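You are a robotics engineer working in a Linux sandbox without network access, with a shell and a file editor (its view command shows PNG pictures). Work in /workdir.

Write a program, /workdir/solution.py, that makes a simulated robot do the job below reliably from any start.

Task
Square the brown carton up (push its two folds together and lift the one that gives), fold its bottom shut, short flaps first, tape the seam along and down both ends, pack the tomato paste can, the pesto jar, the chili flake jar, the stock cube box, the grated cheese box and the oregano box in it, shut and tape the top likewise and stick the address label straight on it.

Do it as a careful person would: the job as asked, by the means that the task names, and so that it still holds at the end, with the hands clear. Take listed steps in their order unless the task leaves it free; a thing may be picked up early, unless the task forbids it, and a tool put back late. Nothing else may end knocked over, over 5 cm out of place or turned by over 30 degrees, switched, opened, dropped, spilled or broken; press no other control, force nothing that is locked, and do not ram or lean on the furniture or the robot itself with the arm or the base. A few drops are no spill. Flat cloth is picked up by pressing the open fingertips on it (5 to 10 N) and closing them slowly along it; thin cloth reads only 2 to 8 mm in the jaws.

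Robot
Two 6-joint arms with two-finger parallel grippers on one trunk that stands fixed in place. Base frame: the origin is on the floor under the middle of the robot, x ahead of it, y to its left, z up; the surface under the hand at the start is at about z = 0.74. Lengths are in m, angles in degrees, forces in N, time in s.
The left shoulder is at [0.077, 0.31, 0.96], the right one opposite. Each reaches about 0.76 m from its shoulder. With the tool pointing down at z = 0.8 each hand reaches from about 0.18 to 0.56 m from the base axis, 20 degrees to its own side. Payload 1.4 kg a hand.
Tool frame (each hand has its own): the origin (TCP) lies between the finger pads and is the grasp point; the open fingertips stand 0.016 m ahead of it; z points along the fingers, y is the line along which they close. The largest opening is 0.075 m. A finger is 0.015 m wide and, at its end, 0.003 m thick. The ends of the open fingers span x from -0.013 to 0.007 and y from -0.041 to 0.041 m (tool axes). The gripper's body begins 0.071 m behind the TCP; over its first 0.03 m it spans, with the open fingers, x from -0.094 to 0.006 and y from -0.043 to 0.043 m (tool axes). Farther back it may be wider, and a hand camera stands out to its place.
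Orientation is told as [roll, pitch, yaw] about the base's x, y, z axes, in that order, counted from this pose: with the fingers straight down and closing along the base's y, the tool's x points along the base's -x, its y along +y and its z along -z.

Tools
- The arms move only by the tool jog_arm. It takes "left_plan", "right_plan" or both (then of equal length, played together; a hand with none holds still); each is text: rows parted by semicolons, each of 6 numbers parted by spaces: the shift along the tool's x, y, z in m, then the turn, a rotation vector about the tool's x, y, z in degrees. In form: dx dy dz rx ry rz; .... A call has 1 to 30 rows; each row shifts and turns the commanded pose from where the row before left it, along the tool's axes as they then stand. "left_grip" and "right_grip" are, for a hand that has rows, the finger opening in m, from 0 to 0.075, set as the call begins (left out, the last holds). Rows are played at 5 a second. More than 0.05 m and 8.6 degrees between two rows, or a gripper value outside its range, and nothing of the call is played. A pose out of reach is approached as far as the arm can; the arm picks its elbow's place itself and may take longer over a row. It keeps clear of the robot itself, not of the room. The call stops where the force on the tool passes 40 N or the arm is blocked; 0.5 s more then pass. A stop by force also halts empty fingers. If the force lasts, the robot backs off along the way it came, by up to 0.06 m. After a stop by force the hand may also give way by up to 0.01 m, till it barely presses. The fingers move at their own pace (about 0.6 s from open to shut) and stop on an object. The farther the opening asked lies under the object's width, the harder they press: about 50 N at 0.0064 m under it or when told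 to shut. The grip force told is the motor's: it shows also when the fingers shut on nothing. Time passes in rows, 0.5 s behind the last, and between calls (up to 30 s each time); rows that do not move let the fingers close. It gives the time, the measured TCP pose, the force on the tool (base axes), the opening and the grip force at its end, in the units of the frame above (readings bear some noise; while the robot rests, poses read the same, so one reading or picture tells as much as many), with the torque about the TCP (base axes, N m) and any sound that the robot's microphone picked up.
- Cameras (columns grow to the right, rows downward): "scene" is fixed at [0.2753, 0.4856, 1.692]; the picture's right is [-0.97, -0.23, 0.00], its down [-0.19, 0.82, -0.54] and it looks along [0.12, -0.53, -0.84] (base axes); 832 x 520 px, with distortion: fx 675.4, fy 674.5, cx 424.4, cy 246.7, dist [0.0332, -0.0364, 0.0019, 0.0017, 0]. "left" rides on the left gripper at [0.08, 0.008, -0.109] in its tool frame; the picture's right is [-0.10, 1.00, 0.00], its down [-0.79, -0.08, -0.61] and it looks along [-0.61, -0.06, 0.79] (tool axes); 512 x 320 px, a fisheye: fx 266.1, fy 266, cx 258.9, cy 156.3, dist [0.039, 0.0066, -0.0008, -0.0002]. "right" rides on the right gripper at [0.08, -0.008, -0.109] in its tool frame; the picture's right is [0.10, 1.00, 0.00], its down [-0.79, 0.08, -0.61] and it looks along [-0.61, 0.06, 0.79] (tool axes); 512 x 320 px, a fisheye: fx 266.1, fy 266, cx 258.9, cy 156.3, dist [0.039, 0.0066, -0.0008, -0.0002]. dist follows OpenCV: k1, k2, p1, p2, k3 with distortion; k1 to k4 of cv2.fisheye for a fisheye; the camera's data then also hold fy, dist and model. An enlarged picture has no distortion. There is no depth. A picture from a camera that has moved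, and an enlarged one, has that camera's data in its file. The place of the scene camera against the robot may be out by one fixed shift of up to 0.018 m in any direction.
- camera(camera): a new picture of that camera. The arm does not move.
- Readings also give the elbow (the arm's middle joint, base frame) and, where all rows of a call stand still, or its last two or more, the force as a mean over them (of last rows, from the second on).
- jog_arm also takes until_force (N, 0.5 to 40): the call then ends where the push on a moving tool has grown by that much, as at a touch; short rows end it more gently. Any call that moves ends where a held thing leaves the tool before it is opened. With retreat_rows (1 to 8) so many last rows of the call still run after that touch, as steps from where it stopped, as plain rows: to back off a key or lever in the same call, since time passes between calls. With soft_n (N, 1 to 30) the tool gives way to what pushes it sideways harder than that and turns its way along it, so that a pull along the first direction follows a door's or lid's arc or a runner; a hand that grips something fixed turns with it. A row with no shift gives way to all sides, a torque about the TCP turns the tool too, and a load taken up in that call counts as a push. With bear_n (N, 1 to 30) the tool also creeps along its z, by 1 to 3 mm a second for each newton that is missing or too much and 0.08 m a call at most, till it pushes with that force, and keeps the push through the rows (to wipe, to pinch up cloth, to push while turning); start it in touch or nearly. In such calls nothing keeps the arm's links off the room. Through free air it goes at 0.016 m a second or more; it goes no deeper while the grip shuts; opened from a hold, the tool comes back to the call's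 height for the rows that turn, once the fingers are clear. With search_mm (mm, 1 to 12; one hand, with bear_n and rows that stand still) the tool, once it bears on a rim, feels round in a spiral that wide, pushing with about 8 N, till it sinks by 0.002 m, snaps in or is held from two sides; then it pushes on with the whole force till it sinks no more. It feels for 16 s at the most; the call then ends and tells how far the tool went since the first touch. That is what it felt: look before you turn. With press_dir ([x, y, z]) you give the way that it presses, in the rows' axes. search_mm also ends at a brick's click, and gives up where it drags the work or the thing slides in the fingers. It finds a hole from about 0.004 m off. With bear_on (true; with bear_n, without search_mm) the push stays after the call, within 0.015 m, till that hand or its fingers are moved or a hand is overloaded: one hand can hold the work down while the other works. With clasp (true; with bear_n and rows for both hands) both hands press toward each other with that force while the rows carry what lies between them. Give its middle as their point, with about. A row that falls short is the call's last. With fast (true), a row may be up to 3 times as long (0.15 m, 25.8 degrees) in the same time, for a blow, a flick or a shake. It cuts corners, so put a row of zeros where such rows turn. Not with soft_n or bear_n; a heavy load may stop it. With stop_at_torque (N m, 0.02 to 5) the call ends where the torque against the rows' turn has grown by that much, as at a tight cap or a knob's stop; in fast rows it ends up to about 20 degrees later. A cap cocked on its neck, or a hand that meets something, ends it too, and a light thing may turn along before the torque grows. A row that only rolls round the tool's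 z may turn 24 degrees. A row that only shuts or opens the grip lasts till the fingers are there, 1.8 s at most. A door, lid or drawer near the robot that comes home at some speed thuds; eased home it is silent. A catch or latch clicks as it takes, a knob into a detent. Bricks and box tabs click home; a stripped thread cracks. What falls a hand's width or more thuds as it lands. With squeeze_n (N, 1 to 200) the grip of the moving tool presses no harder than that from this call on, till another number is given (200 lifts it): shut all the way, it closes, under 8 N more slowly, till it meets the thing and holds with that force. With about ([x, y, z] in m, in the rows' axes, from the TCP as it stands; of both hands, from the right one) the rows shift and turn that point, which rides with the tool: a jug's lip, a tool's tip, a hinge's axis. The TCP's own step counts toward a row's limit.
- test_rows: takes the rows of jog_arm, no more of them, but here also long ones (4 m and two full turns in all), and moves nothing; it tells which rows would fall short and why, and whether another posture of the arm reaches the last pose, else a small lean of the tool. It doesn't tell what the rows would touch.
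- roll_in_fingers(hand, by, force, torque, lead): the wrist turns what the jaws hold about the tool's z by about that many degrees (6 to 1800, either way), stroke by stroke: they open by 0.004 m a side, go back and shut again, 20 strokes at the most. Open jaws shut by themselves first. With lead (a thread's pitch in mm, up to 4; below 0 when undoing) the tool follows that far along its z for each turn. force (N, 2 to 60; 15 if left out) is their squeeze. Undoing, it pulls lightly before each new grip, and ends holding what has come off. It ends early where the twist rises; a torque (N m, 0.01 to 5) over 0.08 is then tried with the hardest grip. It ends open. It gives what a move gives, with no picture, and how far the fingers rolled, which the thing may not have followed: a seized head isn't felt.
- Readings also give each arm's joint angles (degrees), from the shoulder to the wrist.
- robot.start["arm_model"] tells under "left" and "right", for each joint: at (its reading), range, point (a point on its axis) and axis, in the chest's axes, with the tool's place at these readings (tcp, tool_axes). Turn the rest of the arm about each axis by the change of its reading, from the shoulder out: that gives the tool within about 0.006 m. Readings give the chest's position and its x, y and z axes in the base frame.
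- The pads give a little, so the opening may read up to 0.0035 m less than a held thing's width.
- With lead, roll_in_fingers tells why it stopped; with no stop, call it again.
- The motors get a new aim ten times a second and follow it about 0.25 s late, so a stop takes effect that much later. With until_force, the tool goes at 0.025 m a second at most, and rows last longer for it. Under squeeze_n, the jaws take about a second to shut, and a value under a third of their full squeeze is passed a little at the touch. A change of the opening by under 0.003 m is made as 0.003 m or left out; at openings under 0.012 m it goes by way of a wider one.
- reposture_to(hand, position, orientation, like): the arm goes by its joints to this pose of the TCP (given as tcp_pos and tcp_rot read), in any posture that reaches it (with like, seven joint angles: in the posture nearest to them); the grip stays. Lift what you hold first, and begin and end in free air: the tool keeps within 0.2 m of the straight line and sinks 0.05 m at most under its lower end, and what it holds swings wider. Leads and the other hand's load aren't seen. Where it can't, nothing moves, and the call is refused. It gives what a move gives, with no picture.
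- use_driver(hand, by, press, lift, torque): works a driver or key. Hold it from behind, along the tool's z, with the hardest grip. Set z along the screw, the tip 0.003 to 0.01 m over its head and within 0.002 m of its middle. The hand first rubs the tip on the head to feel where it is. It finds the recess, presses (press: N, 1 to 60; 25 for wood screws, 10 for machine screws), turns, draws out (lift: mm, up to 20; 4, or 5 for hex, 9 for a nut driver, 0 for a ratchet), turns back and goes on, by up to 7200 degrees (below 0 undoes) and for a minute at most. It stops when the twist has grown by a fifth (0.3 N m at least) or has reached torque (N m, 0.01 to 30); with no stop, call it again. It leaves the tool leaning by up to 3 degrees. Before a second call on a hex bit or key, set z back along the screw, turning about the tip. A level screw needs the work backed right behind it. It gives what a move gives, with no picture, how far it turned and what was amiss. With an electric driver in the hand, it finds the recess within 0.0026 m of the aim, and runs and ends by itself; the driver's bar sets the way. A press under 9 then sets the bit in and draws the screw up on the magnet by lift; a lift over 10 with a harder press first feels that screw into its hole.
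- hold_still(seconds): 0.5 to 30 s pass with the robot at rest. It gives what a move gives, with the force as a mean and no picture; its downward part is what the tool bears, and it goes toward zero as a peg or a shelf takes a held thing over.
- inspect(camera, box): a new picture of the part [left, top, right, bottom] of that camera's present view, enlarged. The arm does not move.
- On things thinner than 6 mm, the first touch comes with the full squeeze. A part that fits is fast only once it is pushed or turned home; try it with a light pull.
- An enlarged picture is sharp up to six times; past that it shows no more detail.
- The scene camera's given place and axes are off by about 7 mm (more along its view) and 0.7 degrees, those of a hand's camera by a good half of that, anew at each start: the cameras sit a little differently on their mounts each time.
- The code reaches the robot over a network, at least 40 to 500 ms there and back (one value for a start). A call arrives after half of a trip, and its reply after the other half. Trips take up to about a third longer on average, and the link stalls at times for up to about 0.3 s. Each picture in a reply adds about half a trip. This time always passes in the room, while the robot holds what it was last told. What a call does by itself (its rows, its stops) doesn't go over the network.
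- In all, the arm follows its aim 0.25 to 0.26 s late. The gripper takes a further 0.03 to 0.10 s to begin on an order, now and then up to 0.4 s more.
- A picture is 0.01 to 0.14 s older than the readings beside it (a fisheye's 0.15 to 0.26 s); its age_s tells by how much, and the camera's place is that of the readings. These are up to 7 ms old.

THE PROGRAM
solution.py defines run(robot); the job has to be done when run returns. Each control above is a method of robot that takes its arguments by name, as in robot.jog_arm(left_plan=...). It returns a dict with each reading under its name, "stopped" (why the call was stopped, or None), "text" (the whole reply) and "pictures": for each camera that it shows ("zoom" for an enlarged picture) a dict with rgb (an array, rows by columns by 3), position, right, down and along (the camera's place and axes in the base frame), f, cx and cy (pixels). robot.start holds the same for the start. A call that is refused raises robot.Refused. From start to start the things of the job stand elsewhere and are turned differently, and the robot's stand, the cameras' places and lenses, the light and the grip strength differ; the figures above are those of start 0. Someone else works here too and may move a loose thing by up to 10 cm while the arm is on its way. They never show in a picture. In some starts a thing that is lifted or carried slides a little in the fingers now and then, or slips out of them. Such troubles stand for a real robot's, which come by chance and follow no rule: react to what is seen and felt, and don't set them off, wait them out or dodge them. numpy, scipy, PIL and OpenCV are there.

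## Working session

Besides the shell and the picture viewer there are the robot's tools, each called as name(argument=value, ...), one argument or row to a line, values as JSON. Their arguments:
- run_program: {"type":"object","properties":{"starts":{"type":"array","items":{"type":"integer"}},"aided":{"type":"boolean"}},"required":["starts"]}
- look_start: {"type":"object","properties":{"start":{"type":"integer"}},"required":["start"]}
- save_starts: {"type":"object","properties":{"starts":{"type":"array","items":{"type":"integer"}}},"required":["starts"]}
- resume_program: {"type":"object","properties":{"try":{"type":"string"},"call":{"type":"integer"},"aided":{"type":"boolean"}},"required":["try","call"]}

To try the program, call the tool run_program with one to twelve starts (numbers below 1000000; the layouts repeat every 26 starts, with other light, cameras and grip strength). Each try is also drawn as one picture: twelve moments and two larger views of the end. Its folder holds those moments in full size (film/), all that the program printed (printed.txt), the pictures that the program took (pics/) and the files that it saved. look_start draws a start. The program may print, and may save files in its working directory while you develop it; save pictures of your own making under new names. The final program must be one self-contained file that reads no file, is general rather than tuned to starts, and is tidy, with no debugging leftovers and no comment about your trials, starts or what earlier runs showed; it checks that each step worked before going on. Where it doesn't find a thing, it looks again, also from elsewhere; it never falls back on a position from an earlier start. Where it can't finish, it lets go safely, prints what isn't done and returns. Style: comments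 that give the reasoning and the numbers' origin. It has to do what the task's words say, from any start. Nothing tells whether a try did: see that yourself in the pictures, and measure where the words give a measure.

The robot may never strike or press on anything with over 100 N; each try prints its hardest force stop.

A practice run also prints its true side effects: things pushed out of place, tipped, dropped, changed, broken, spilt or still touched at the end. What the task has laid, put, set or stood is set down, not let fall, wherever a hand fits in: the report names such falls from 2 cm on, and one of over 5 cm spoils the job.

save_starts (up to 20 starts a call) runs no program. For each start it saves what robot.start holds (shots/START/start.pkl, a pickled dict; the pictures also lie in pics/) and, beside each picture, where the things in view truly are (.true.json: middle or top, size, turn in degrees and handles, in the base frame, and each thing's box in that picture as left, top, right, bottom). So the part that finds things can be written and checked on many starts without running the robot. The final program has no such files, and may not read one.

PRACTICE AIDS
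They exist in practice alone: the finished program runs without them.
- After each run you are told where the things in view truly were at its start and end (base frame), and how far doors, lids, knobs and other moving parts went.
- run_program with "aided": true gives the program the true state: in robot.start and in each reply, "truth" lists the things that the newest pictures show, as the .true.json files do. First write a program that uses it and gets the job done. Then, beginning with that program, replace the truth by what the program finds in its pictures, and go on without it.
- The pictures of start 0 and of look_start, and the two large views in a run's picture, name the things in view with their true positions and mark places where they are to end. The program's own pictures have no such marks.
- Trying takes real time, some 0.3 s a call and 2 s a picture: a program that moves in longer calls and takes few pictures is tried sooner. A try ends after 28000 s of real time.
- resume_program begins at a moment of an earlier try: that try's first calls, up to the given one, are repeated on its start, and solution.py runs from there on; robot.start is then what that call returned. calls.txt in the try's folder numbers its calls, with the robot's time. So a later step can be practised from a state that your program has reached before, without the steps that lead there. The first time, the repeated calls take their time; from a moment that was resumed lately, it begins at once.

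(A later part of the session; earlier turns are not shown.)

run_program(
  starts=[60,61,62,63,65,66,67,68],
  aided=true,
)

```text
start 60: the program ran to its end; ended at 1288 s after 502 calls; force stops 0; side effects: none; picture: runs/100_start60/film.png
truly, at the start (base frame, m): brown carton middle [0.49, -0.107, 0.742], turned -98.0 degrees; tomato paste can middle [0.621, 0.135, 0.78], turned 86.0 degrees; brown carton inside top [0.446, -0.101, 0.828], turned -98.0 degrees; pesto jar middle [0.523, 0.133, 0.782], turned 91.0 degrees; chili flake jar middle [0.425, 0.131, 0.784], turned 96.0 degrees; stock cube box middle [0.619, 0.235, 0.764], turned 90.0 degrees; grated cheese box middle [0.521, 0.233, 0.778], turned 95.0 degrees; oregano box middle [0.423, 0.231, 0.774], turned 89.0 degrees; address label middle [0.568, -0.47, 0.815], turned -89.0 degrees; brown carton front bottom flap middle [0.397, -0.094, 0.742], turned to 0.0 degrees (shut 90.0, open 0.0); brown carton left bottom flap middle [0.406, -0.06, 0.749], turned to 0.0 degrees (shut 90.0, open 0.0); brown carton back bottom flap middle [0.374, -0.263, 0.752], turned to 0.0 degrees (shut 90.0, open 0.0); brown carton right bottom flap middle [0.374, -0.298, 0.745], turned to -0.0 degrees (shut 90.0, open 0.0); brown carton left wall middle [0.495, -0.072, 0.749], turned to 2.0 degrees (shut 90.0, open 0.0); brown carton back wall middle [0.467, -0.275, 0.752], turned to 178.0 degrees (shut 90.0, open 0.0); brown carton left top flap middle [0.584, -0.084, 0.749], turned to 0.0 degrees (shut 90.0, open 0.0)
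truly, at the end (base frame, m): brown carton middle [0.457, -0.062, 0.792], turned -91.0 degrees; tomato paste can middle [0.621, 0.135, 0.78], turned 86.0 degrees; pesto jar middle [0.523, 0.133, 0.782], turned 91.0 degrees; chili flake jar middle [0.425, 0.131, 0.784], turned 96.0 degrees; stock cube box middle [0.6, 0.348, 0.755], turned 122.0 degrees; grated cheese box middle [0.521, 0.233, 0.778], turned 95.0 degrees; oregano box middle [0.423, 0.231, 0.774], turned 89.0 degrees; address label middle [0.568, -0.47, 0.815], turned -89.0 degrees; blue t-shirt middle [0.695, 0.409, 0.778], its own corners (two of the hem, then the upper outer ends) [[0.809, 0.408, 0.742], [0.695, 0.406, 0.741], [0.798, 0.476, 0.741], [0.773, 0.345, 0.741]], the middle of its top edge [0.577, 0.45, 0.743], 12% lying open; goods board middle [0.522, 0.183, 0.744], turned 91.0 degrees; brown carton right top flap middle [0.369, -0.185, 0.883], turned to -1.0 degrees (shut 90.0, open 0.0); red tape gun middle [0.394, -0.573, 0.778], turned 89.0 degrees; brown carton right wall middle [0.368, -0.184, 0.793], turned to 89.0 degrees (shut 90.0, open 0.0); brown carton left top flap middle [0.372, 0.058, 0.883], turned to 1.5 degrees (shut 90.0, open 0.0); brown carton left wall middle [0.372, 0.059, 0.793], turned to 89.0 degrees (shut 90.0, open 0.0); packing board middle [0.416, -0.613, 0.744], turned -90.0 degrees
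truly, parts that move: brown carton front bottom flap turns from 90 (shut) to 0 (open) degrees: 0 at the start, 0 to 90.3 on the way, 90.2 at the end; brown carton left bottom flap turns from 90 (shut) to 0 (open) degrees: 0 at the start, -0.8 to 147.7 on the way, 89.8 at the end; brown carton back bottom flap turns from 90 (shut) to 0 (open) degrees: 0 at the start, 0 to 90.3 on the way, 90.1 at the end; brown carton right bottom flap turns from 90 (shut) to 0 (open) degrees: -0 at the start, -0 to 145.8 on the way, 89.9 at the end; brown carton left wall turns from 90 (shut) to 0 (open) degrees: 2 at the start, 2 to 135 on the way, 89 at the end; brown carton back wall turns from 90 (shut) to 0 (open) degrees: 178 at the start, 45 to 178 on the way, 91 at the end; brown carton left top flap turns from 90 (shut) to 0 (open) degrees: 0 at the start, 0 to 1.8 on the way, 1.5 at the end; brown carton back top flap turns from 90 (shut) to 0 (open) degrees: 0 at the start, 0 to 1 on the way, 0.9 at the end

start 61: the program ran to its end; ended at 1655 s after 628 calls; force stops 0; side effects: none; picture: runs/100_start61/film.png
truly, at the start (base frame, m): brown carton middle [0.481, -0.006, 0.742], turned -71.0 degrees; tomato paste can middle [0.365, 0.324, 0.78], turned -99.0 degrees; brown carton inside top [0.439, -0.02, 0.828], turned -71.0 degrees; pesto jar middle [0.463, 0.316, 0.782], turned -94.0 degrees; chili flake jar middle [0.56, 0.309, 0.784], turned -89.0 degrees; stock cube box middle [0.357, 0.224, 0.764], turned -95.0 degrees; grated cheese box middle [0.455, 0.217, 0.778], turned -90.0 degrees; oregano box middle [0.553, 0.209, 0.774], turned -96.0 degrees; address label middle [0.573, -0.378, 0.815], turned -72.0 degrees; brown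 carton left bottom flap middle [0.384, -0.002, 0.749], turned to 0.0 degrees (shut 90.0, open 0.0); brown carton front bottom flap middle [0.392, -0.036, 0.742], turned to 0.0 degrees (shut 90.0, open 0.0); goods board middle [0.459, 0.267, 0.744], turned -94.0 degrees; brown carton left wall middle [0.47, 0.028, 0.749], turned to 2.0 degrees (shut 90.0, open 0.0); brown carton back bottom flap middle [0.447, -0.197, 0.752], turned to 0.0 degrees (shut 90.0, open 0.0); brown carton back wall middle [0.536, -0.167, 0.752], turned to 178.0 degrees (shut 90.0, open 0.0); brown carton left top flap middle [0.555, 0.057, 0.749], turned to 0.0 degrees (shut 90.0, open 0.0)
truly, at the end (base frame, m): brown carton middle [0.618, -0.066, 0.792], turned -74.0 degrees; address label middle [0.487, -0.096, 0.845], turned 16.0 degrees; red tape gun middle [0.392, -0.493, 0.778], turned 76.0 degrees; packing board middle [0.389, -0.479, 0.744], turned -105.0 degrees; goods board middle [0.459, 0.267, 0.744], turned -94.0 degrees; label feeder middle [0.598, -0.371, 0.777], turned -72.0 degrees; brown carton right top flap middle [0.556, -0.163, 0.839], turned to 89.8 degrees (shut 90.0, open 0.0); brown carton back top flap middle [0.491, -0.097, 0.843], turned to 90.0 degrees (shut 90.0, open 0.0); brown carton right wall middle [0.566, -0.205, 0.792], turned to 91.4 degrees (shut 90.0, open 0.0); brown carton back wall middle [0.449, -0.109, 0.792], turned to 88.6 degrees (shut 90.0, open 0.0)
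truly, parts that move: brown carton left bottom flap turns from 90 (shut) to 0 (open) degrees: 0 at the start, -1 to 149.6 on the way, 89.7 at the end; brown carton front bottom flap turns from 90 (shut) to 0 (open) degrees: 0 at the start, 0 to 90.3 on the way, 90 at the end; brown carton left wall turns from 90 (shut) to 0 (open) degrees: 2 at the start, 2 to 135 on the way, 91.4 at the end; brown carton back bottom flap turns from 90 (shut) to 0 (open) degrees: 0 at the start, 0 to 90.3 on the way, 90 at the end; brown carton back wall turns from 90 (shut) to 0 (open) degrees: 178 at the start, 45 to 178 on the way, 88.6 at the end; brown carton left top flap turns from 90 (shut) to 0 (open) degrees: 0 at the start, -0.5 to 106.6 on the way, 89.8 at the end; brown carton right bottom flap turns from 90 (shut) to 0 (open) degrees: -0 at the start, -0 to 146.3 on the way, 89.7 at the end; brown carton front top flap turns from 90 (shut) to 0 (open) degrees: 0 at the start, 0 to 90.3 on the way, 90.1 at the end

start 62: the program ran to its end; ended at 1582 s after 631 calls; force stops 0; side effects: none; picture: runs/100_start62/film.png
truly, at the start (base frame, m): brown carton middle [0.419, 0.063, 0.742], turned -65.0 degrees; tomato paste can middle [0.54, 0.29, 0.78], turned 87.0 degrees; brown carton inside top [0.379, 0.044, 0.828], turned -65.0 degrees; pesto jar middle [0.442, 0.287, 0.782], turned 92.0 degrees; chili flake jar middle [0.344, 0.285, 0.784], turned 97.0 degrees; stock cube box middle [0.537, 0.39, 0.764], turned 91.0 degrees; grated cheese box middle [0.439, 0.387, 0.778], turned 96.0 degrees; oregano box middle [0.341, 0.385, 0.774], turned 90.0 degrees; address label middle [0.543, -0.352, 0.815], turned -60.0 degrees; brown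 carton left bottom flap middle [0.323, 0.057, 0.749], turned to 0.0 degrees (shut 90.0, open 0.0); brown carton front bottom flap middle [0.334, 0.023, 0.742], turned to 0.0 degrees (shut 90.0, open 0.0); brown carton back bottom flap middle [0.406, -0.131, 0.752], turned to 0.0 degrees (shut 90.0, open 0.0); brown carton left wall middle [0.405, 0.095, 0.749], turned to 2.0 degrees (shut 90.0, open 0.0); brown carton right bottom flap middle [0.424, -0.161, 0.745], turned to -0.0 degrees (shut 90.0, open 0.0); brown carton back wall middle [0.491, -0.091, 0.752], turned to 178.0 degrees (shut 90.0, open 0.0); brown carton right wall middle [0.506, -0.123, 0.745], turned to 2.0 degrees (shut 90.0, open 0.0)
truly, at the end (base frame, m): brown carton middle [0.603, -0.034, 0.792], turned -74.0 degrees; address label middle [0.478, -0.068, 0.845], turned 16.0 degrees; red tape gun middle [0.389, -0.447, 0.778], turned 86.0 degrees; packing board middle [0.383, -0.442, 0.744], turned -93.0 degrees; goods board middle [0.44, 0.337, 0.744], turned 92.0 degrees; label feeder middle [0.566, -0.34, 0.777], turned -60.0 degrees; brown carton right top flap middle [0.542, -0.135, 0.839], turned to 89.8 degrees (shut 90.0, open 0.0); brown carton right wall middle [0.554, -0.176, 0.792], turned to 89.6 degrees (shut 90.0, open 0.0); brown carton back top flap middle [0.478, -0.072, 0.843], turned to 90.1 degrees (shut 90.0, open 0.0); brown carton back wall middle [0.436, -0.084, 0.792], turned to 90.4 degrees (shut 90.0, open 0.0)
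truly, parts that move: brown carton left bottom flap turns from 90 (shut) to 0 (open) degrees: 0 at the start, -1.3 to 146.2 on the way, 89.7 at the end; brown carton front bottom flap turns from 90 (shut) to 0 (open) degrees: 0 at the start, 0 to 90.3 on the way, 90 at the end; brown carton back bottom flap turns from 90 (shut) to 0 (open) degrees: 0 at the start, 0 to 90.3 on the way, 90 at the end; brown carton left wall turns from 90 (shut) to 0 (open) degrees: 2 at the start, 2 to 135 on the way, 89.6 at the end; brown carton right bottom flap turns from 90 (shut) to 0 (open) degrees: -0 at the start, -0 to 145.5 on the way, 89.7 at the end; brown carton back wall turns from 90 (shut) to 0 (open) degrees: 178 at the start, 45 to 178 on the way, 90.4 at the end; brown carton right wall turns from 90 (shut) to 0 (open) degrees: 2 at the start, 2 to 135 on the way, 89.6 at the end; brown carton left top flap turns from 90 (shut) to 0 (open) degrees: 0 at the start, -0.9 to 106.6 on the way, 89.8 at the end

start 63: the program ran to its end; ended at 1850 s after 781 calls; force stops 0; side effects: none; picture: runs/100_start63/film.png
truly, at the start (base frame, m): brown carton middle [0.457, -0.085, 0.742], turned -96.0 degrees; tomato paste can middle [0.416, 0.256, 0.78], turned -90.0 degrees; brown carton inside top [0.413, -0.08, 0.828], turned -96.0 degrees; pesto jar middle [0.513, 0.265, 0.782], turned -85.0 degrees; chili flake jar middle [0.611, 0.273, 0.784], turned -80.0 degrees; stock cube box middle [0.425, 0.156, 0.764], turned -86.0 degrees; grated cheese box middle [0.522, 0.165, 0.778], turned -81.0 degrees; oregano box middle [0.62, 0.174, 0.774], turned -87.0 degrees; address label middle [0.625, -0.458, 0.815], turned -74.0 degrees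; brown carton front bottom flap middle [0.364, -0.074, 0.742], turned to 0.0 degrees (shut 90.0, open 0.0); brown carton left bottom flap middle [0.371, -0.04, 0.749], turned to 0.0 degrees (shut 90.0, open 0.0); brown carton back bottom flap middle [0.345, -0.243, 0.752], turned to 0.0 degrees (shut 90.0, open 0.0); brown carton left wall middle [0.461, -0.05, 0.749], turned to 2.0 degrees (shut 90.0, open 0.0); brown carton back wall middle [0.438, -0.254, 0.752], turned to 178.0 degrees (shut 90.0, open 0.0); brown carton left top flap middle [0.55, -0.06, 0.749], turned to 0.0 degrees (shut 90.0, open 0.0); brown carton front top flap middle [0.55, -0.095, 0.742], turned to 0.0 degrees (shut 90.0, open 0.0)
truly, at the end (base frame, m): brown carton middle [0.612, -0.071, 0.792], turned -76.0 degrees; address label middle [0.487, -0.099, 0.845], turned 14.0 degrees; red tape gun middle [0.422, -0.569, 0.778], turned 85.0 degrees; packing board middle [0.42, -0.568, 0.744], turned -95.0 degrees; brown carton right top flap middle [0.548, -0.167, 0.839], turned to 89.7 degrees (shut 90.0, open 0.0); brown carton right wall middle [0.557, -0.209, 0.792], turned to 91.2 degrees (shut 90.0, open 0.0); brown carton back top flap middle [0.485, -0.1, 0.843], turned to 90.0 degrees (shut 90.0, open 0.0); brown carton back wall middle [0.443, -0.111, 0.792], turned to 88.8 degrees (shut 90.0, open 0.0); goods board middle [0.518, 0.215, 0.744], turned -85.0 degrees; label feeder middle [0.65, -0.451, 0.777], turned -74.0 degrees
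truly, parts that move: brown carton front bottom flap turns from 90 (shut) to 0 (open) degrees: 0 at the start, 0 to 90.3 on the way, 90 at the end; brown carton left bottom flap turns from 90 (shut) to 0 (open) degrees: 0 at the start, -0.3 to 145.2 on the way, 89.7 at the end; brown carton back bottom flap turns from 90 (shut) to 0 (open) degrees: 0 at the start, 0 to 90.3 on the way, 90 at the end; brown carton left wall turns from 90 (shut) to 0 (open) degrees: 2 at the start, 2 to 135 on the way, 91.2 at the end; brown carton back wall turns from 90 (shut) to 0 (open) degrees: 178 at the start, 45 to 178 on the way, 88.8 at the end; brown carton left top flap turns from 90 (shut) to 0 (open) degrees: 0 at the start, 0 to 106.6 on the way, 89.7 at the end; brown carton front top flap turns from 90 (shut) to 0 (open) degrees: 0 at the start, 0 to 90.3 on the way, 89.9 at the end; brown carton back top flap turns from 90 (shut) to 0 (open) degrees: 0 at the start, 0 to 90.3 on the way, 90 at the end

start 65: the program ran to its end; ended at 1923 s after 728 calls; force stops 0; side effects: none; picture: runs/100_start65/film.png
truly, at the start (base frame, m): brown carton middle [0.42, -0.121, 0.742], turned -55.0 degrees; tomato paste can middle [0.548, 0.121, 0.78], turned 84.0 degrees; brown carton inside top [0.384, -0.146, 0.828], turned -55.0 degrees; pesto jar middle [0.45, 0.122, 0.782], turned 89.0 degrees; chili flake jar middle [0.352, 0.124, 0.784], turned 94.0 degrees; stock cube box middle [0.55, 0.22, 0.764], turned 88.0 degrees; grated cheese box middle [0.452, 0.222, 0.778], turned 93.0 degrees; oregano box middle [0.354, 0.224, 0.774], turned 87.0 degrees; address label middle [0.525, -0.476, 0.815], turned -115.0 degrees; brown carton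 left bottom flap middle [0.326, -0.144, 0.749], turned to 0.0 degrees (shut 90.0, open 0.0); brown carton front bottom flap middle [0.343, -0.175, 0.742], turned to 0.0 degrees (shut 90.0, open 0.0); brown carton left wall middle [0.4, -0.092, 0.749], turned to 2.0 degrees (shut 90.0, open 0.0); brown carton left top flap middle [0.473, -0.04, 0.749], turned to 0.0 degrees (shut 90.0, open 0.0); brown carton front top flap middle [0.497, -0.067, 0.742], turned to 0.0 degrees (shut 90.0, open 0.0); brown carton back bottom flap middle [0.441, -0.314, 0.752], turned to 0.0 degrees (shut 90.0, open 0.0); brown carton back wall middle [0.518, -0.259, 0.752], turned to 178.0 degrees (shut 90.0, open 0.0)
truly, at the end (base frame, m): brown carton middle [0.586, -0.111, 0.792], turned -84.0 degrees; address label middle [0.461, -0.12, 0.845], turned 6.0 degrees; red tape gun middle [0.349, -0.583, 0.778], turned 94.0 degrees; packing board middle [0.343, -0.581, 0.744], turned -86.0 degrees; brown carton right top flap middle [0.508, -0.196, 0.839], turned to 89.8 degrees (shut 90.0, open 0.0); label feeder middle [0.548, -0.487, 0.777], turned -115.0 degrees; brown carton right wall middle [0.512, -0.239, 0.792], turned to 91.2 degrees (shut 90.0, open 0.0); brown carton back top flap middle [0.455, -0.121, 0.843], turned to 90.1 degrees (shut 90.0, open 0.0); brown carton back wall middle [0.412, -0.125, 0.792], turned to 88.8 degrees (shut 90.0, open 0.0); goods board middle [0.451, 0.172, 0.744], turned 89.0 degrees; blue t-shirt middle [0.646, 0.405, 0.782], its own corners (two of the hem, then the upper outer ends) [[0.759, 0.408, 0.743], [0.645, 0.405, 0.741], [0.746, 0.476, 0.741], [0.723, 0.345, 0.741]], the middle of its top edge [0.524, 0.439, 0.743], 12% lying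 open; brown carton front top flap middle [0.543, -0.115, 0.843], turned to 90.1 degrees (shut 90.0, open 0.0)
truly, parts that move: brown carton left bottom flap turns from 90 (shut) to 0 (open) degrees: 0 at the start, -0.3 to 147.8 on the way, 89.7 at the end; brown carton front bottom flap turns from 90 (shut) to 0 (open) degrees: 0 at the start, 0 to 90.3 on the way, 90 at the end; brown carton left wall turns from 90 (shut) to 0 (open) degrees: 2 at the start, 2 to 135 on the way, 91.2 at the end; brown carton left top flap turns from 90 (shut) to 0 (open) degrees: 0 at the start, 0 to 106.6 on the way, 89.8 at the end; brown carton front top flap turns from 90 (shut) to 0 (open) degrees: 0 at the start, -3.5 to 90.3 on the way, 90.1 at the end; brown carton back bottom flap turns from 90 (shut) to 0 (open) degrees: 0 at the start, 0 to 90.3 on the way, 90 at the end; brown carton back wall turns from 90 (shut) to 0 (open) degrees: 178 at the start, 45 to 178 on the way, 88.8 at the end; brown carton right bottom flap turns from 90 (shut) to 0 (open) degrees: -0 at the start, -0 to 144.6 on the way, 89.7 at the end

start 66: the program ran to its end; ended at 1749 s after 663 calls; force stops 0; side effects: none; picture: runs/100_start66/film.png
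truly, at the start (base frame, m): brown carton middle [0.362, -0.038, 0.742], turned -88.0 degrees; tomato paste can middle [0.56, 0.158, 0.78], turned 78.0 degrees; brown carton inside top [0.317, -0.039, 0.828], turned -88.0 degrees; pesto jar middle [0.463, 0.17, 0.782], turned 83.0 degrees; chili flake jar middle [0.365, 0.183, 0.784], turned 88.0 degrees; stock cube box middle [0.573, 0.257, 0.764], turned 82.0 degrees; grated cheese box middle [0.475, 0.27, 0.778], turned 87.0 degrees; oregano box middle [0.378, 0.282, 0.774], turned 81.0 degrees; address label middle [0.529, -0.476, 0.815], turned -64.0 degrees; brown carton front bottom flap middle [0.268, -0.041, 0.742], turned to 0.0 degrees (shut 90.0, open 0.0); brown carton left bottom flap middle [0.271, -0.006, 0.749], turned to 0.0 degrees (shut 90.0, open 0.0); brown carton left wall middle [0.361, -0.003, 0.749], turned to 2.0 degrees (shut 90.0, open 0.0); brown carton back bottom flap middle [0.275, -0.211, 0.752], turned to 0.0 degrees (shut 90.0, open 0.0); brown carton back wall middle [0.369, -0.207, 0.752], turned to 178.0 degrees (shut 90.0, open 0.0); brown carton left top flap middle [0.45, 0.001, 0.749], turned to 0.0 degrees (shut 90.0, open 0.0); brown carton front top flap middle [0.456, -0.034, 0.742], turned to 0.0 degrees (shut 90.0, open 0.0)
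truly, at the end (base frame, m): brown carton middle [0.596, -0.072, 0.792], turned -78.0 degrees; address label middle [0.469, -0.101, 0.845], turned 12.0 degrees; red tape gun middle [0.328, -0.553, 0.778], turned 80.0 degrees; packing board middle [0.327, -0.553, 0.744], turned -101.0 degrees; label feeder middle [0.553, -0.465, 0.777], turned -64.0 degrees; blue t-shirt middle [0.591, 0.454, 0.777], its own corners (two of the hem, then the upper outer ends) [[0.709, 0.458, 0.743], [0.595, 0.455, 0.741], [0.688, 0.548, 0.742], [0.673, 0.395, 0.741]], the middle of its top edge [0.474, 0.493, 0.743], 13% lying open; brown carton right top flap middle [0.527, -0.169, 0.839], turned to 89.8 degrees (shut 90.0, open 0.0); goods board middle [0.469, 0.22, 0.744], turned 83.0 degrees; brown carton right wall middle [0.537, -0.211, 0.792], turned to 88.3 degrees (shut 90.0, open 0.0); brown carton back top flap middle [0.47, -0.103, 0.843], turned to 90.0 degrees (shut 90.0, open 0.0); brown carton back wall middle [0.427, -0.112, 0.792], turned to 91.7 degrees (shut 90.0, open 0.0)
truly, parts that move: brown carton front bottom flap turns from 90 (shut) to 0 (open) degrees: 0 at the start, 0 to 90.3 on the way, 90 at the end; brown carton left bottom flap turns from 90 (shut) to 0 (open) degrees: 0 at the start, -0.8 to 148.2 on the way, 89.7 at the end; brown carton left wall turns from 90 (shut) to 0 (open) degrees: 2 at the start, 2 to 135 on the way, 88.3 at the end; brown carton back bottom flap turns from 90 (shut) to 0 (open) degrees: 0 at the start, 0 to 90.3 on the way, 90 at the end; brown carton back wall turns from 90 (shut) to 0 (open) degrees: 178 at the start, 45 to 178 on the way, 91.7 at the end; brown carton left top flap turns from 90 (shut) to 0 (open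) degrees: 0 at the start, 0 to 106.6 on the way, 89.8 at the end; brown carton front top flap turns from 90 (shut) to 0 (open) degrees: 0 at the start, 0 to 90.3 on the way, 90 at the end; brown carton back top flap turns from 90 (shut) to 0 (open) degrees: 0 at the start, 0 to 90.3 on the way, 90 at the end

start 67: the program ran to its end; ended at 252 s after 138 calls; force stops 2, the hardest at 43 N; side effects: none; picture: runs/100_start67/film.png
truly, at the start (base frame, m): brown carton middle [0.496, 0.046, 0.742], turned -81.0 degrees; tomato paste can middle [0.389, 0.353, 0.78], turned -92.0 degrees; brown carton inside top [0.452, 0.038, 0.828], turned -81.0 degrees; pesto jar middle [0.487, 0.359, 0.782], turned -87.0 degrees; chili flake jar middle [0.585, 0.365, 0.784], turned -82.0 degrees; stock cube box middle [0.395, 0.253, 0.764], turned -88.0 degrees; grated cheese box middle [0.493, 0.259, 0.778], turned -83.0 degrees; oregano box middle [0.591, 0.265, 0.774], turned -89.0 degrees; address label middle [0.617, -0.352, 0.815], turned -86.0 degrees; brown carton front bottom flap middle [0.404, 0.031, 0.742], turned to 0.0 degrees (shut 90.0, open 0.0); brown carton left bottom flap middle [0.402, 0.066, 0.749], turned to 0.0 degrees (shut 90.0, open 0.0); brown carton back bottom flap middle [0.431, -0.137, 0.752], turned to 0.0 degrees (shut 90.0, open 0.0); brown carton right bottom flap middle [0.44, -0.171, 0.745], turned to -0.0 degrees (shut 90.0, open 0.0); brown carton left wall middle [0.491, 0.08, 0.749], turned to 2.0 degrees (shut 90.0, open 0.0); goods board middle [0.49, 0.309, 0.744], turned -87.0 degrees; brown carton back wall middle [0.523, -0.122, 0.752], turned to 178.0 degrees (shut 90.0, open 0.0)
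truly, at the end (base frame, m): brown carton middle [0.494, 0.048, 0.742], turned -80.0 degrees; tomato paste can middle [0.389, 0.353, 0.78], turned -92.0 degrees; brown carton inside top [0.45, 0.041, 0.828], turned -80.0 degrees; pesto jar middle [0.487, 0.359, 0.782], turned -87.0 degrees; chili flake jar middle [0.585, 0.365, 0.784], turned -82.0 degrees; stock cube box middle [0.395, 0.253, 0.764], turned -88.0 degrees; grated cheese box middle [0.493, 0.259, 0.778], turned -83.0 degrees; oregano box middle [0.591, 0.265, 0.774], turned -89.0 degrees; address label middle [0.617, -0.352, 0.815], turned -86.0 degrees; brown carton back bottom flap middle [0.431, -0.135, 0.752], turned to 0.0 degrees (shut 90.0, open 0.0); brown carton right bottom flap middle [0.441, -0.169, 0.745], turned to -0.0 degrees (shut 90.0, open 0.0); brown carton left wall middle [0.488, 0.083, 0.749], turned to 2.0 degrees (shut 90.0, open 0.0); brown carton left bottom flap middle [0.4, 0.067, 0.749], turned to 0.0 degrees (shut 90.0, open 0.0); brown carton back wall middle [0.523, -0.119, 0.752], turned to 178.0 degrees (shut 90.0, open 0.0); brown carton right wall middle [0.529, -0.154, 0.745], turned to 2.0 degrees (shut 90.0, open 0.0); goods board middle [0.49, 0.309, 0.744], turned -87.0 degrees
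truly, parts that move: brown carton front bottom flap turns from 90 (shut) to 0 (open) degrees: 0 at the start, 0 to 0 on the way, 0 at the end; brown carton left bottom flap turns from 90 (shut) to 0 (open) degrees: 0 at the start, 0 to 0 on the way, 0 at the end; brown carton back bottom flap turns from 90 (shut) to 0 (open) degrees: 0 at the start, 0 to 0 on the way, 0 at the end; brown carton right bottom flap turns from 90 (shut) to 0 (open) degrees: -0 at the start, -0 to -0 on the way, -0 at the end; brown carton left wall turns from 90 (shut) to 0 (open) degrees: 2 at the start, 2 to 2 on the way, 2 at the end; brown carton back wall turns from 90 (shut) to 0 (open) degrees: 178 at the start, 178 to 178 on the way, 178 at the end; brown carton front top flap turns from 90 (shut) to 0 (open) degrees: 0 at the start, 0 to 0 on the way, 0 at the end; brown carton right wall turns from 90 (shut) to 0 (open) degrees: 2 at the start, 2 to 2 on the way, 2 at the end

start 68: the program ran to its end; ended at 1739 s after 724 calls; force stops 2, the hardest at 43 N; side effects: none; picture: runs/100_start68/film.png
truly, at the start (base frame, m): brown carton middle [0.509, -0.037, 0.742], turned -101.0 degrees; tomato paste can middle [0.38, 0.294, 0.78], turned -92.0 degrees; brown carton inside top [0.465, -0.029, 0.828], turned -101.0 degrees; pesto jar middle [0.477, 0.299, 0.782], turned -87.0 degrees; chili flake jar middle [0.575, 0.304, 0.784], turned -82.0 degrees; stock cube box middle [0.385, 0.194, 0.764], turned -88.0 degrees; grated cheese box middle [0.483, 0.199, 0.778], turned -83.0 degrees; oregano box middle [0.58, 0.204, 0.774], turned -89.0 degrees; address label middle [0.635, -0.377, 0.815], turned -104.0 degrees; brown carton back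 bottom flap middle [0.385, -0.186, 0.752], turned to 0.0 degrees (shut 90.0, open 0.0); brown carton front bottom flap middle [0.417, -0.019, 0.742], turned to 0.0 degrees (shut 90.0, open 0.0); brown carton left bottom flap middle [0.428, 0.014, 0.749], turned to 0.0 degrees (shut 90.0, open 0.0); brown carton right bottom flap middle [0.382, -0.221, 0.745], turned to -0.0 degrees (shut 90.0, open 0.0); brown carton back wall middle [0.477, -0.204, 0.752], turned to 178.0 degrees (shut 90.0, open 0.0); brown carton left wall middle [0.516, -0.002, 0.749], turned to 2.0 degrees (shut 90.0, open 0.0); goods board middle [0.48, 0.249, 0.744], turned -87.0 degrees
truly, at the end (base frame, m): brown carton middle [0.605, -0.058, 0.792], turned -75.0 degrees; address label middle [0.481, -0.085, 0.845], turned 15.0 degrees; red tape gun middle [0.45, -0.523, 0.778], turned 104.0 degrees; packing board middle [0.451, -0.522, 0.744], turned -77.0 degrees; goods board middle [0.48, 0.249, 0.744], turned -87.0 degrees; brown carton right top flap middle [0.543, -0.155, 0.839], turned to 89.7 degrees (shut 90.0, open 0.0); brown carton right wall middle [0.553, -0.197, 0.792], turned to 91.0 degrees (shut 90.0, open 0.0); brown carton back top flap middle [0.479, -0.089, 0.843], turned to 90.0 degrees (shut 90.0, open 0.0); brown carton back wall middle [0.437, -0.101, 0.792], turned to 89.0 degrees (shut 90.0, open 0.0)
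truly, parts that move: brown carton back bottom flap turns from 90 (shut) to 0 (open) degrees: 0 at the start, 0 to 90.3 on the way, 90 at the end; brown carton front bottom flap turns from 90 (shut) to 0 (open) degrees: 0 at the start, 0 to 90.3 on the way, 90 at the end; brown carton left bottom flap turns from 90 (shut) to 0 (open) degrees: 0 at the start, -1.4 to 145 on the way, 89.7 at the end; brown carton right bottom flap turns from 90 (shut) to 0 (open) degrees: -0 at the start, -0 to 145.4 on the way, 89.7 at the end; brown carton back wall turns from 90 (shut) to 0 (open) degrees: 178 at the start, 45 to 178 on the way, 89 at the end; brown carton left wall turns from 90 (shut) to 0 (open) degrees: 2 at the start, 2 to 135 on the way, 91 at the end; brown carton right wall turns from 90 (shut) to 0 (open) degrees: 2 at the start, 2 to 135 on the way, 91 at the end; brown carton left top flap turns from 90 (shut) to 0 (open) degrees: 0 at the start, -0.3 to 106.6 on the way, 89.7 at the end
```

```bash
cd /workdir && ./an.py - 8
```

```text
#60 L8 stopped s9 t956 
   s0 @0 chili flake jar is not to be seen 
   s9 @398 stock cube box is no longer where it was x5
   s9 @499 GAVE UP pack stock cube box 
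#61 L9 END t1649 skew 0
   s8 289 LOOK87 108,20,-29 k3 343,31,0 sh91 T/-1,-0,4,0 | TRUE k3 342,26,0 sh91 T/0,-0,1,-1 t0 
#62 L10 END t1576 skew 0
   s13 393 LOOK77 53 k3 343,64,-1 sh88 T/1,-1,7,-0 | TRUE k3 334,59,-0 sh90 T/1,2,0,-1 t0 x2
#63 L11 END t1846 skew 0
#65 L13 END t1918 skew 0
   s1 @76 arms find no way to do it 
   s9 @347 fingers did not close on stock cube box 
   s9 @368 stock cube box is no longer where it was 
#66 L14 END t1745 skew 0
   s9 @310 stock cube box is no longer where it was 
#67 L15 stopped s1 t112 
   s1 @56 flat carton has been moved 
   s1 @73 stopped in row 9 (left hand): force on tool passed its limit at 42 N (readings a 
   s1 @91 flat carton has been moved 
   s1 @108 stopped in row 9 (left hand): force on tool passed its limit at 43 N (readings a 
   s1 @126 flat carton has been moved 
   s1 @138 GAVE UP open carton 
#68 L16 END t1734 skew 0
   s1 @79 stopped in row 4 (right hand): force on tool passed its limit at 43 N (readings  
   s5 @170 stopped in row 3 (left hand): force on tool passed its limit at 40 N (readings a 
   s5 208 LOOK88 98,-2 k1 443,-118,33 sh91 52,86,54,88/-1,2,4,-0 | TRUE k1 438,-119,34 sh91 53,88,53,88/-1,2,4,-0 t0 
   s6 307 LOOK88 114,4 k1 442,-118,33 sh92 T/0,2,0,0 | TRUE k1 440,-122,34 sh91 T/0,2,0,0 t0 
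   s16 551 LOOK80 119,-60 k3 421,-61,19 sh91 T/53,89,52,90 | TRUE k3 417,-59,19 sh91 T/53,88,52,88 t0 
```

```bash
cd /workdir && head -3 runs/100_start60/out.txt | cut -c1-500; sed -n '/== 8 /,$p' runs/100_start60/out.txt | cut -c1-200 | head -9; for s in 65 66; do echo == $s; sed -n '/== 8 /,/== 9 /p' runs/100_start$s/out.txt | cut -c1-200 | head -14; done; echo; sed -n '/== 0 /,$p' runs/100_start67/out.txt | cut -c1-200 | head -20
```

```text
[edge 87][instruction 72][tape 66][label 59 e3,1][gun 41 e3,-1][chili 16 e0,8][chili 16 e0,8][chili 16 e0,8][chili 16 e0,8]Backing off: the chili flake jar is not to be seen
[edge 92][instruction 66][tape 70][label 59 e3,1][gun 44 e2,-1][chili 42 e2,2][grated 56 e0,2][pesto 59 e0,2][stock 62 e-2,4][tomato 49 e1,3][oregano 78 e0,2][goods 35 e0,1]== 0 find the things: call 122 t 297 cpu 63
122 opening (0.478,-0.192,-7.35) 0.35
== 8 stand it on its bottom: call 375 t 956 cpu 227
[chili 66 e2,3][grated 59 e-1,2][pesto 61 e0,5][stock 51 e-2,3][tomato 34 e-2,5][oregano 59 e1,0]383 pack_next (0.368,-0.0634,-0.832) 1.13
384 restage stock cube box 0.18 0.0405
[glance stock 38 d-2,0]390 grip -0.5 (-1.06,0.573,-4.18)
398 put -0.5 (-0.0013,-0.925,-0.449)
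[glance stock 11 d0,2]Backing off: the stock cube box is no longer where it was
414 LOOK89 123 k3 370,-63,-0 sh88 90,90,90,90/-1,-0,2,1 
[chili 45 e2,1][grated 54 e-1,3][pesto 47 e-4,7][stock 27 e-13,-16][tomato 31 e0,2][oregano 74 e0,1]422 pack_next (0.37,-0.0629,-0.0822) 1.06
[glance stock 3 d-2,6]Backing off: the stock cube box is no longer where it was
== 65
== 8 stand it on its bottom: call 334 t 875 cpu 217
[chili 44 e0,2][grated 66 e0,2][pesto 57 e-2,2][stock 58 e-2,2][tomato 38 e-1,2][oregano 76 e0,2]340 pack_next (0.33,-0.0714,0.286) 1.37
[glance stock 37 d0,2]347 grip -42 (0.0139,0.0677,-1.62)
Backing off: the fingers did not close on the stock cube box
361 LOOK90 114 k3 330,-73,0 sh91 90,90,90,90/-1,1,1,0 
[chili 40 e0,3][grated 62 e0,2][pesto 51 e-2,1][stock 52 e-3,4][tomato 29 e-1,0][oregano 71 e0,3]367 pack_next (0.33,-0.0728,0.243) 1.29
368 restage stock cube box 0.421 0.198
[glance stock 24 d2,0]Backing off: the stock cube box is no longer where it was
382 LOOK89 112 k3 330,-73,0 sh91 90,90,90,90/-0,1,1,1 
[chili 38 e0,2][grated 61 e0,4][pesto 52 e-2,2][stock 54 e-3,3][tomato 31 e-3,2][oregano 72 e0,2]388 pack_next (0.33,-0.073,0.033) 1.3
389 restage stock cube box 0.45 0.2
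[glance stock 26 d0,2]395 grip -0.2 (-1.27,0.00366,-2.97)
403 put -0.2 (-2.93,0.866,-3.36)
[glance stock 36 d-2,2]411 grip -0.2 (-3.06,-0.589,-1.74)
== 66
== 8 stand it on its bottom: call 288 t 757 cpu 189
[chili 59 e1,-1][grated 64 e1,-1][pesto 61 e-1,2][stock 52 e-1,1][tomato 34 e-1,0][oregano 69 e0,2]295 pack_next (0.272,-0.0154,0.975) 2
296 restage stock cube box 0.117 0.0164
[glance stock 67 d0,0]302 grip -1.39e-14 (-1.79,1.48,-3.43)
310 put 0 (-0.62,-0.532,0.0714)
[glance stock 22 d-2,2]Backing off: the stock cube box is no longer where it was
326 LOOK89 90 k3 272,-15,0 sh88 90,90,90,90/-1,1,2,0 
[chili 50 e2,2][grated 65 e1,2][pesto 66 e0,3][stock 30 e-8,2][tomato 27 e-1,3][oregano 73 e2,0]334 pack_next (0.272,-0.0145,0.234) 2
[glance stock 27 d6,-6]341 grip -0.2 (-0.185,0.203,-4.25)
[over 92 d-3,0,0]350 put -0.2 (-4.65,-1.95,1.25)
[glance stock 54 d1,-11]== 9 pack the stock cube box: call 354 t 929 cpu 228

[edge 77][instruction 61][tape 68][label 49 e-1,0][gun 42 e-1,-1][chili 51 e-2,2][grated 59 e0,4][pesto 62 e-2,2][stock 51 e0,2][tomato 44 e1,1][oregano 57 e-2,4][goods 35 e-2,1]== 0 find the things: 
53 opening (0.509,-0.0371,9.86) 0.925
56 close look (-0.00784,-0.00214,0.37) {(20,40) (12,30)}
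Backing off: the flat carton has been moved
68 LOOK99 134,-59 k0 509,-38,10 sh2 1,-0,-1,-0/0,1,1,1 
68 opening (0.509,-0.0383,9.78) 0.925
71 close look (-0.00639,-0.00148,0.385) {(20,40) (12,30)}
73 floor (0.741,0.74)
   STOP 74 stopped in row 9 (left hand): the force on the tool passed its limit a
     l 9 rows; aims 16,31,135,-37,88,21 17,32,135,-37,89,22 17,32,135,-37,89,22 read 17,30,0,135,-33,92,20 tcp 465,169,775 F -2,1,6 from 14,32,137,-39,87,20
     r 9 rows; aims 8,42,100,6,79,-4 9,42,100,6,79,-3 9,42,100,6,79,-3 read 9,43,0,100,6,80,-4 tcp 533,-200,770 F 1,0,0 from 6,44,100,5,78,-5
Backing off: stopped in row 9 (left hand): the force on the tool passed its limit at 42 N (the readings are from after the stop); the commanded pose is now the measured one
88 LOOK98 129,-50 k0 509,-36,10 sh3 1,-0,-1,-0/0,1,1,2 
88 opening (0.509,-0.036,10.2) 0.925
91 close look (-0.00968,-0.00186,0.33) {(20,40) (12,30)}
Backing off: the flat carton has been moved
103 LOOK99 132,-58 k0 508,-36,10 sh2 1,-0,-1,0/-0,1,1,0 
103 opening (0.508,-0.0362,10.2) 0.925
106 close look (-0.00444,-0.00104,0.145) {(20,40) (12,30)}
108 floor (0.741,0.74)
```

```bash
cd /workdir && cat src/square.py
```

```text
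# Tilts and leans to choose from.  The back of a shut finger stands upright at a tilt of 20 degrees.
STANCES = {LEFT: list(itertools.product((20, 14), range(0, 41, 10))), RIGHT: list(itertools.product((12,), range(0, 41, 10)))}


def shovel(carton, hand, tilt, lean):
    """Tool axes with the fingers tilted towards the carton's middle, and leaning away from the robot for reach."""
    return rot(Z, carton.place[2]) @ rot(Y, -lean) @ rot(X, -SIDE[hand] * tilt) @ DOWN


def fold_key(carton, hand, stance, height=0.0, out=0.0, force=0.0):
    """A fingertip against one of the two outer folds; the right one rises with the shear.

    The left hand pushes with the back of its shut fingers.  The right one is open and takes its fold
    between the fingers, to push with the outer one and later to press on top with the inner one.
    """
    tilt, lean = stance
    u, a = carton.along, math.radians(carton.shear)
    diagonal = (LENGTH + WIDTH * math.cos(a)) * u - WIDTH * math.sin(a) * Z
    point = carton.middle * (1, 1, 0) + SIDE[hand] * (diagonal @ u / 2 + out) * u + (TABLE + height) * Z
    corner = np.interp(lean, (0, 10), (0.001, 0.006))
    if hand == LEFT:
        # Once the wall is steep the fingertip climbs it a little: pushed along the table, it would dig in.
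        climb = np.interp(carton.shear, (25, 70), (0, 0.009))
        return key_at(point + climb * (Z - u / math.tan(a)), shovel(carton, hand, tilt + max(carton.shear - 50, 0) / 2, lean),
                      vec(corner, -0.003, 0.016), -force * u)
    return key_at(point + WIDTH * (math.sin(a) - math.sin(math.radians(FLAT))) * Z, shovel(carton, hand, tilt, lean),
                  vec(corner, -OPEN / 2, 0.016), force * (unit(diagonal) if carton.shear > 10 else u))


def crease_key(carton, stance, angle, force=NO_FORCE, lift=0.0):
    """The right hand's inner fingertip on the upper wall, 0.075 from its edge, with the walls sheared to that angle."""
    a, u = math.radians(angle), carton.along
    foot = carton.middle * (1, 1, 0) + (OPEN - HALF[0] + WIDTH / 2 * math.cos(math.radians(carton.shear))) * u
    return key_at(foot - WIDTH * math.cos(a) * u + (TABLE + 2 * BOARD + WIDTH * math.sin(a) + lift) * Z,
                  shovel(carton, RIGHT, np.clip(10 - 0.4 * (angle - 90), 0, 10), stance[1]),
                  vec(np.interp(stance[1], (0, 10), (0.001, 0.006)), OPEN / 2 + 0.0015, 0.016), force)


def ease_of(job, hand, keys, gap):
    """Merit of going through these keys, for the joints and for the things around."""
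    arm = job.arms[hand]
    merit = min(arm.margin(key) for key in keys) / 8
    return merit if merit < 0 else min(merit, *(clearance(arm.balls(key.T, gap), job.others()) / 0.008 for key in keys))


def open_carton(job, flat, goal):
    """Push the folds together and lift the right one, which gives; the carton ends square, at the goal."""
    bot = job.bot

    def state(angle):
        share = np.clip((angle - 30) / 55, 0, 1)
        drift = WIDTH / 2 * (math.cos(math.radians(flat.shear)) - math.cos(math.radians(min(angle, 30)))) * flat.along
        return Carton((1 - share) * (flat.place + drift) + share * goal, 0, angle)

    square, stance, gaps_of = Carton(goal, 0, 90.0), {}, {LEFT: 0.0, RIGHT: OPEN}
    yield min(job.footing(square), *(job.room(Carton(goal + 0.06 * square.along * (a > 90), 0, a)) for a in (90, 135)))
    for hand in HANDS:
        def merit(option):
            keys = [fold_key(flat, hand, option, h, 0.012) for h in (0.002, 0.05)]
            keys += [fold_key(state(a), hand, option, 0.003, 0, f) for a, f in ((7, 19), (30, 7), (60, 5), (88, 5))]
            keys += [crease_key(square, option, a, -6 * Z, 0.004) for a in (90, 115, 140) if hand == RIGHT]
            return min(ease_of(job, hand, keys, gaps_of[hand]), 1.0) - option[1] / 400 + option[0] / 200 - 0.06

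        stance[hand] = max(STANCES[hand], key=merit)
        yield merit(stance[hand])
    yield
    floor, felt = {h: 0.0 for h in HANDS}, {h: 0.0 for h in HANDS}

    def keys(carton, heights, out=0.0, force=0.0):
        return {h: fold_key(carton, h, stance[h], floor[h] + height, felt[h] + out, force) for h, height in zip(HANDS, heights)}

    def go(*moments, **options):
        bot.move({h: [m[h] for m in moments] for h in HANDS}, **options)

    def tip(hand):
        return apply(job.arms[hand].tool(), job.arms[hand].goal.at)

    def span():
        return np.linalg.norm(tip(LEFT) - tip(RIGHT))

    job.travel({h: key.T for h, key in keys(flat, (0.05, 0.05), 0.012).items()}, gaps_of, rest=2)
    seen = fit_carton([bot.picture(hand) for hand in HANDS], flat, 0.01, 0.01)[2]
    trace('note', job, 'close look', seen.place - flat.place, stance)  #D
    if np.linalg.norm(seen.middle - flat.middle) > 0.007 or abs(seen.place[2] - flat.place[2]) > 3:
        raise Trouble('the flat carton has been moved')
    go(keys(flat, (0.008, 0.008), 0.012))
    go(keys(flat, (-0.005, -0.005), 0.012), step=0.004)
    floor.update({h: np.clip(tip(h)[2] - TABLE, -0.003, 0.002) for h in HANDS})
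    trace('note', job, 'floor', [tip(h)[2] for h in HANDS])  #D
    # The right fold stands 7 to 14 mm over the table; a fingertip higher than 9 mm slips over it.
    # It gives at 10 to 20 N, and needs less the farther it has opened.
    for height, most in ((0.0055, 21), (0.005, 25), (0.0065, 29)):
        heights = 0.0005, height
        # Force without contact would swing the soft wrists up and over the folds, so touch them first.
        go(keys(flat, heights, 0.012), keys(flat, heights, -0.01), step=0.004)
        for hand, key in keys(flat, heights).items():
            felt[hand] += SIDE[hand] * job.arms[hand].miss(key) @ flat.along
        go(*[keys(flat, heights, -0.008 * (1 - force / 8), force) for force in (2, 4, 6, 8)])
        before = span()
        trace('note', job, 'felt', felt, before)  #D
        if abs(before - LENGTH - WIDTH) > 0.016:
            raise Trouble('a fingertip has missed its fold')
        go(*[keys(state(angle), heights, 0, force) for angle, force in
             ((6, 8), (6, most), *[(7.4, most)] * 3, (10, most - 2), (14, most - 5), (19, 11), (25, 9), (30, 8))], step=0.005)
        trace('note', job, 'gave', before - span())  #D
        # At 30 degrees the folds are 13.5 mm nearer each other.
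        if before - span() > 0.007:
            break
        go(keys(flat, heights, 0, 7), keys(flat, heights), keys(flat, heights, 0.012), step=0.01)
    else:
        raise Trouble('neither fold gives')
    go(*[keys(state(angle), heights, 0, 5) for angle in (40, 50, 60, 70, 80, 88)], step=0.015)
    job.carton = square = square.at(goal + (felt[LEFT] - felt[RIGHT]) / 2 * square.along)
    bot.move({RIGHT: [crease_key(square, stance[RIGHT], 90, 3 * square.along, 0.006),
                      crease_key(square, stance[RIGHT], 90, 3 * square.along - 8 * Z)]}, step=0.005)
    left = job.arms[LEFT].goal
    bot.move({LEFT: [eased(left), eased(left, 0.008 * square.along + 0.02 * Z), eased(left, 0.015 * square.along + 0.09 * Z)]})
    job.park(LEFT)
    overbend(job, square, stance[RIGHT], 9)


def overbend(job, carton, stance, seconds):
    """Shear the lying carton on to its creases' stop at 135 degrees and hold it there.

    Friction under the fingertip draws the upper wall along, so nothing has to hold the carton back.
    The creases take a set with time: after nine seconds they spring back to square.
    """
    u = carton.along
    job.bot.move({RIGHT: [crease_key(carton, stance, a, (3 * u - 8 * Z) * max(0, (130 - a) / 40) - 4 * Z * min(1, (a - 90) / 40))
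                          for a in range(95, 141, 5)]})
    job.bot.wait(seconds)
    job.bot.move({RIGHT: [crease_key(carton, stance, a, NO_FORCE, 0.004) for a in range(135, 89, -5)]})
    job.bot.move({RIGHT: [eased(crease_key(carton, (0, stance[1] + 10), 90), 0.035 * Z - 0.015 * u)]})


def too_near(place):
    """By how much a lying carton is too near the robot for a hand to take its flaps and tip it."""
    return max(0.0, 0.497 + 0.0022 * place[2] - place[0])


def opening(job, flat):
    """Open the carton where it lies, and draw it meanwhile to where there is room to crease it."""
    for hand, gap in ((LEFT, 0.0), (RIGHT, OPEN)):
        yield max(ease_of(job, hand, [fold_key(flat, hand, stance, 0.002, 0.012)], gap) for stance in STANCES[hand])
    goals = sorted((flat.place + (x, y, phi) for x in (-0.025, 0, 0.025) for y in (-0.04, 0, 0.04) for phi in (0, -6)),
                   key=lambda goal: np.linalg.norm((goal - flat.place) * (1, 1, 0.002)) + 3 * too_near(goal))
    merit, goal, step = best_of(((goal, open_carton(job, flat, goal)) for goal in goals), 8)
    yield merit and min(merit, 0.35 if too_near(goal) else 2)
    yield
    job.expect(step, Carton(goal, 0, 88.0), Carton(flat.place))


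def drag(job, flat, goal):
    """Slide the flat carton under two fingertips; their rubber holds better than the table does."""
    ways = [flat.at(flat.place + share * (goal.place - flat.place)) for share in np.linspace(0, 1, 6)]
    yield min(job.room(way) for way in ways[1:]) + 0.5
    keys = {}
    for hand, arm in job.arms.items():
        points = [way.middle + SIDE[hand] * 0.1 * way.along for way in ways]
        pull = 2.5 * unit(points[-1] - points[0] + 1e-6 * X)
        touches = [Touch(point, -Z, pull - 6 * Z, [TABLE_TOP], rot(Z, way.place[2] - flat.place[2])) for point, way in zip(points, ways)]
        keys[hand], merit = fingertip_keys(arm, touches, job.others() + TRUNK + [box(flat.middle, (0.3, 0.01, 0.7), flat.place[2])],
                                           (1.0,), slant=(-20, 45), firm=Z)
        yield merit
    yield
    job.travel({h: eased(keys[h][0], 0.03 * Z).T for h in HANDS}, {h: 0.0 for h in HANDS})
    job.bot.move({h: [eased(keys[h][0], -0.003 * Z), Key(keys[h][0].T, -6 * Z, keys[h][0].at)] for h in HANDS}, step=0.008)
    job.bot.steer({h: keys[h][1:] + [Key(keys[h][-1].T, -6 * Z, keys[h][-1].at, Z)] for h in HANDS}, 0.6, step=0.008)
    job.bot.move({h: [eased(keys[h][-1]), eased(keys[h][-1], 0.04 * Z)] for h in HANDS})
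```

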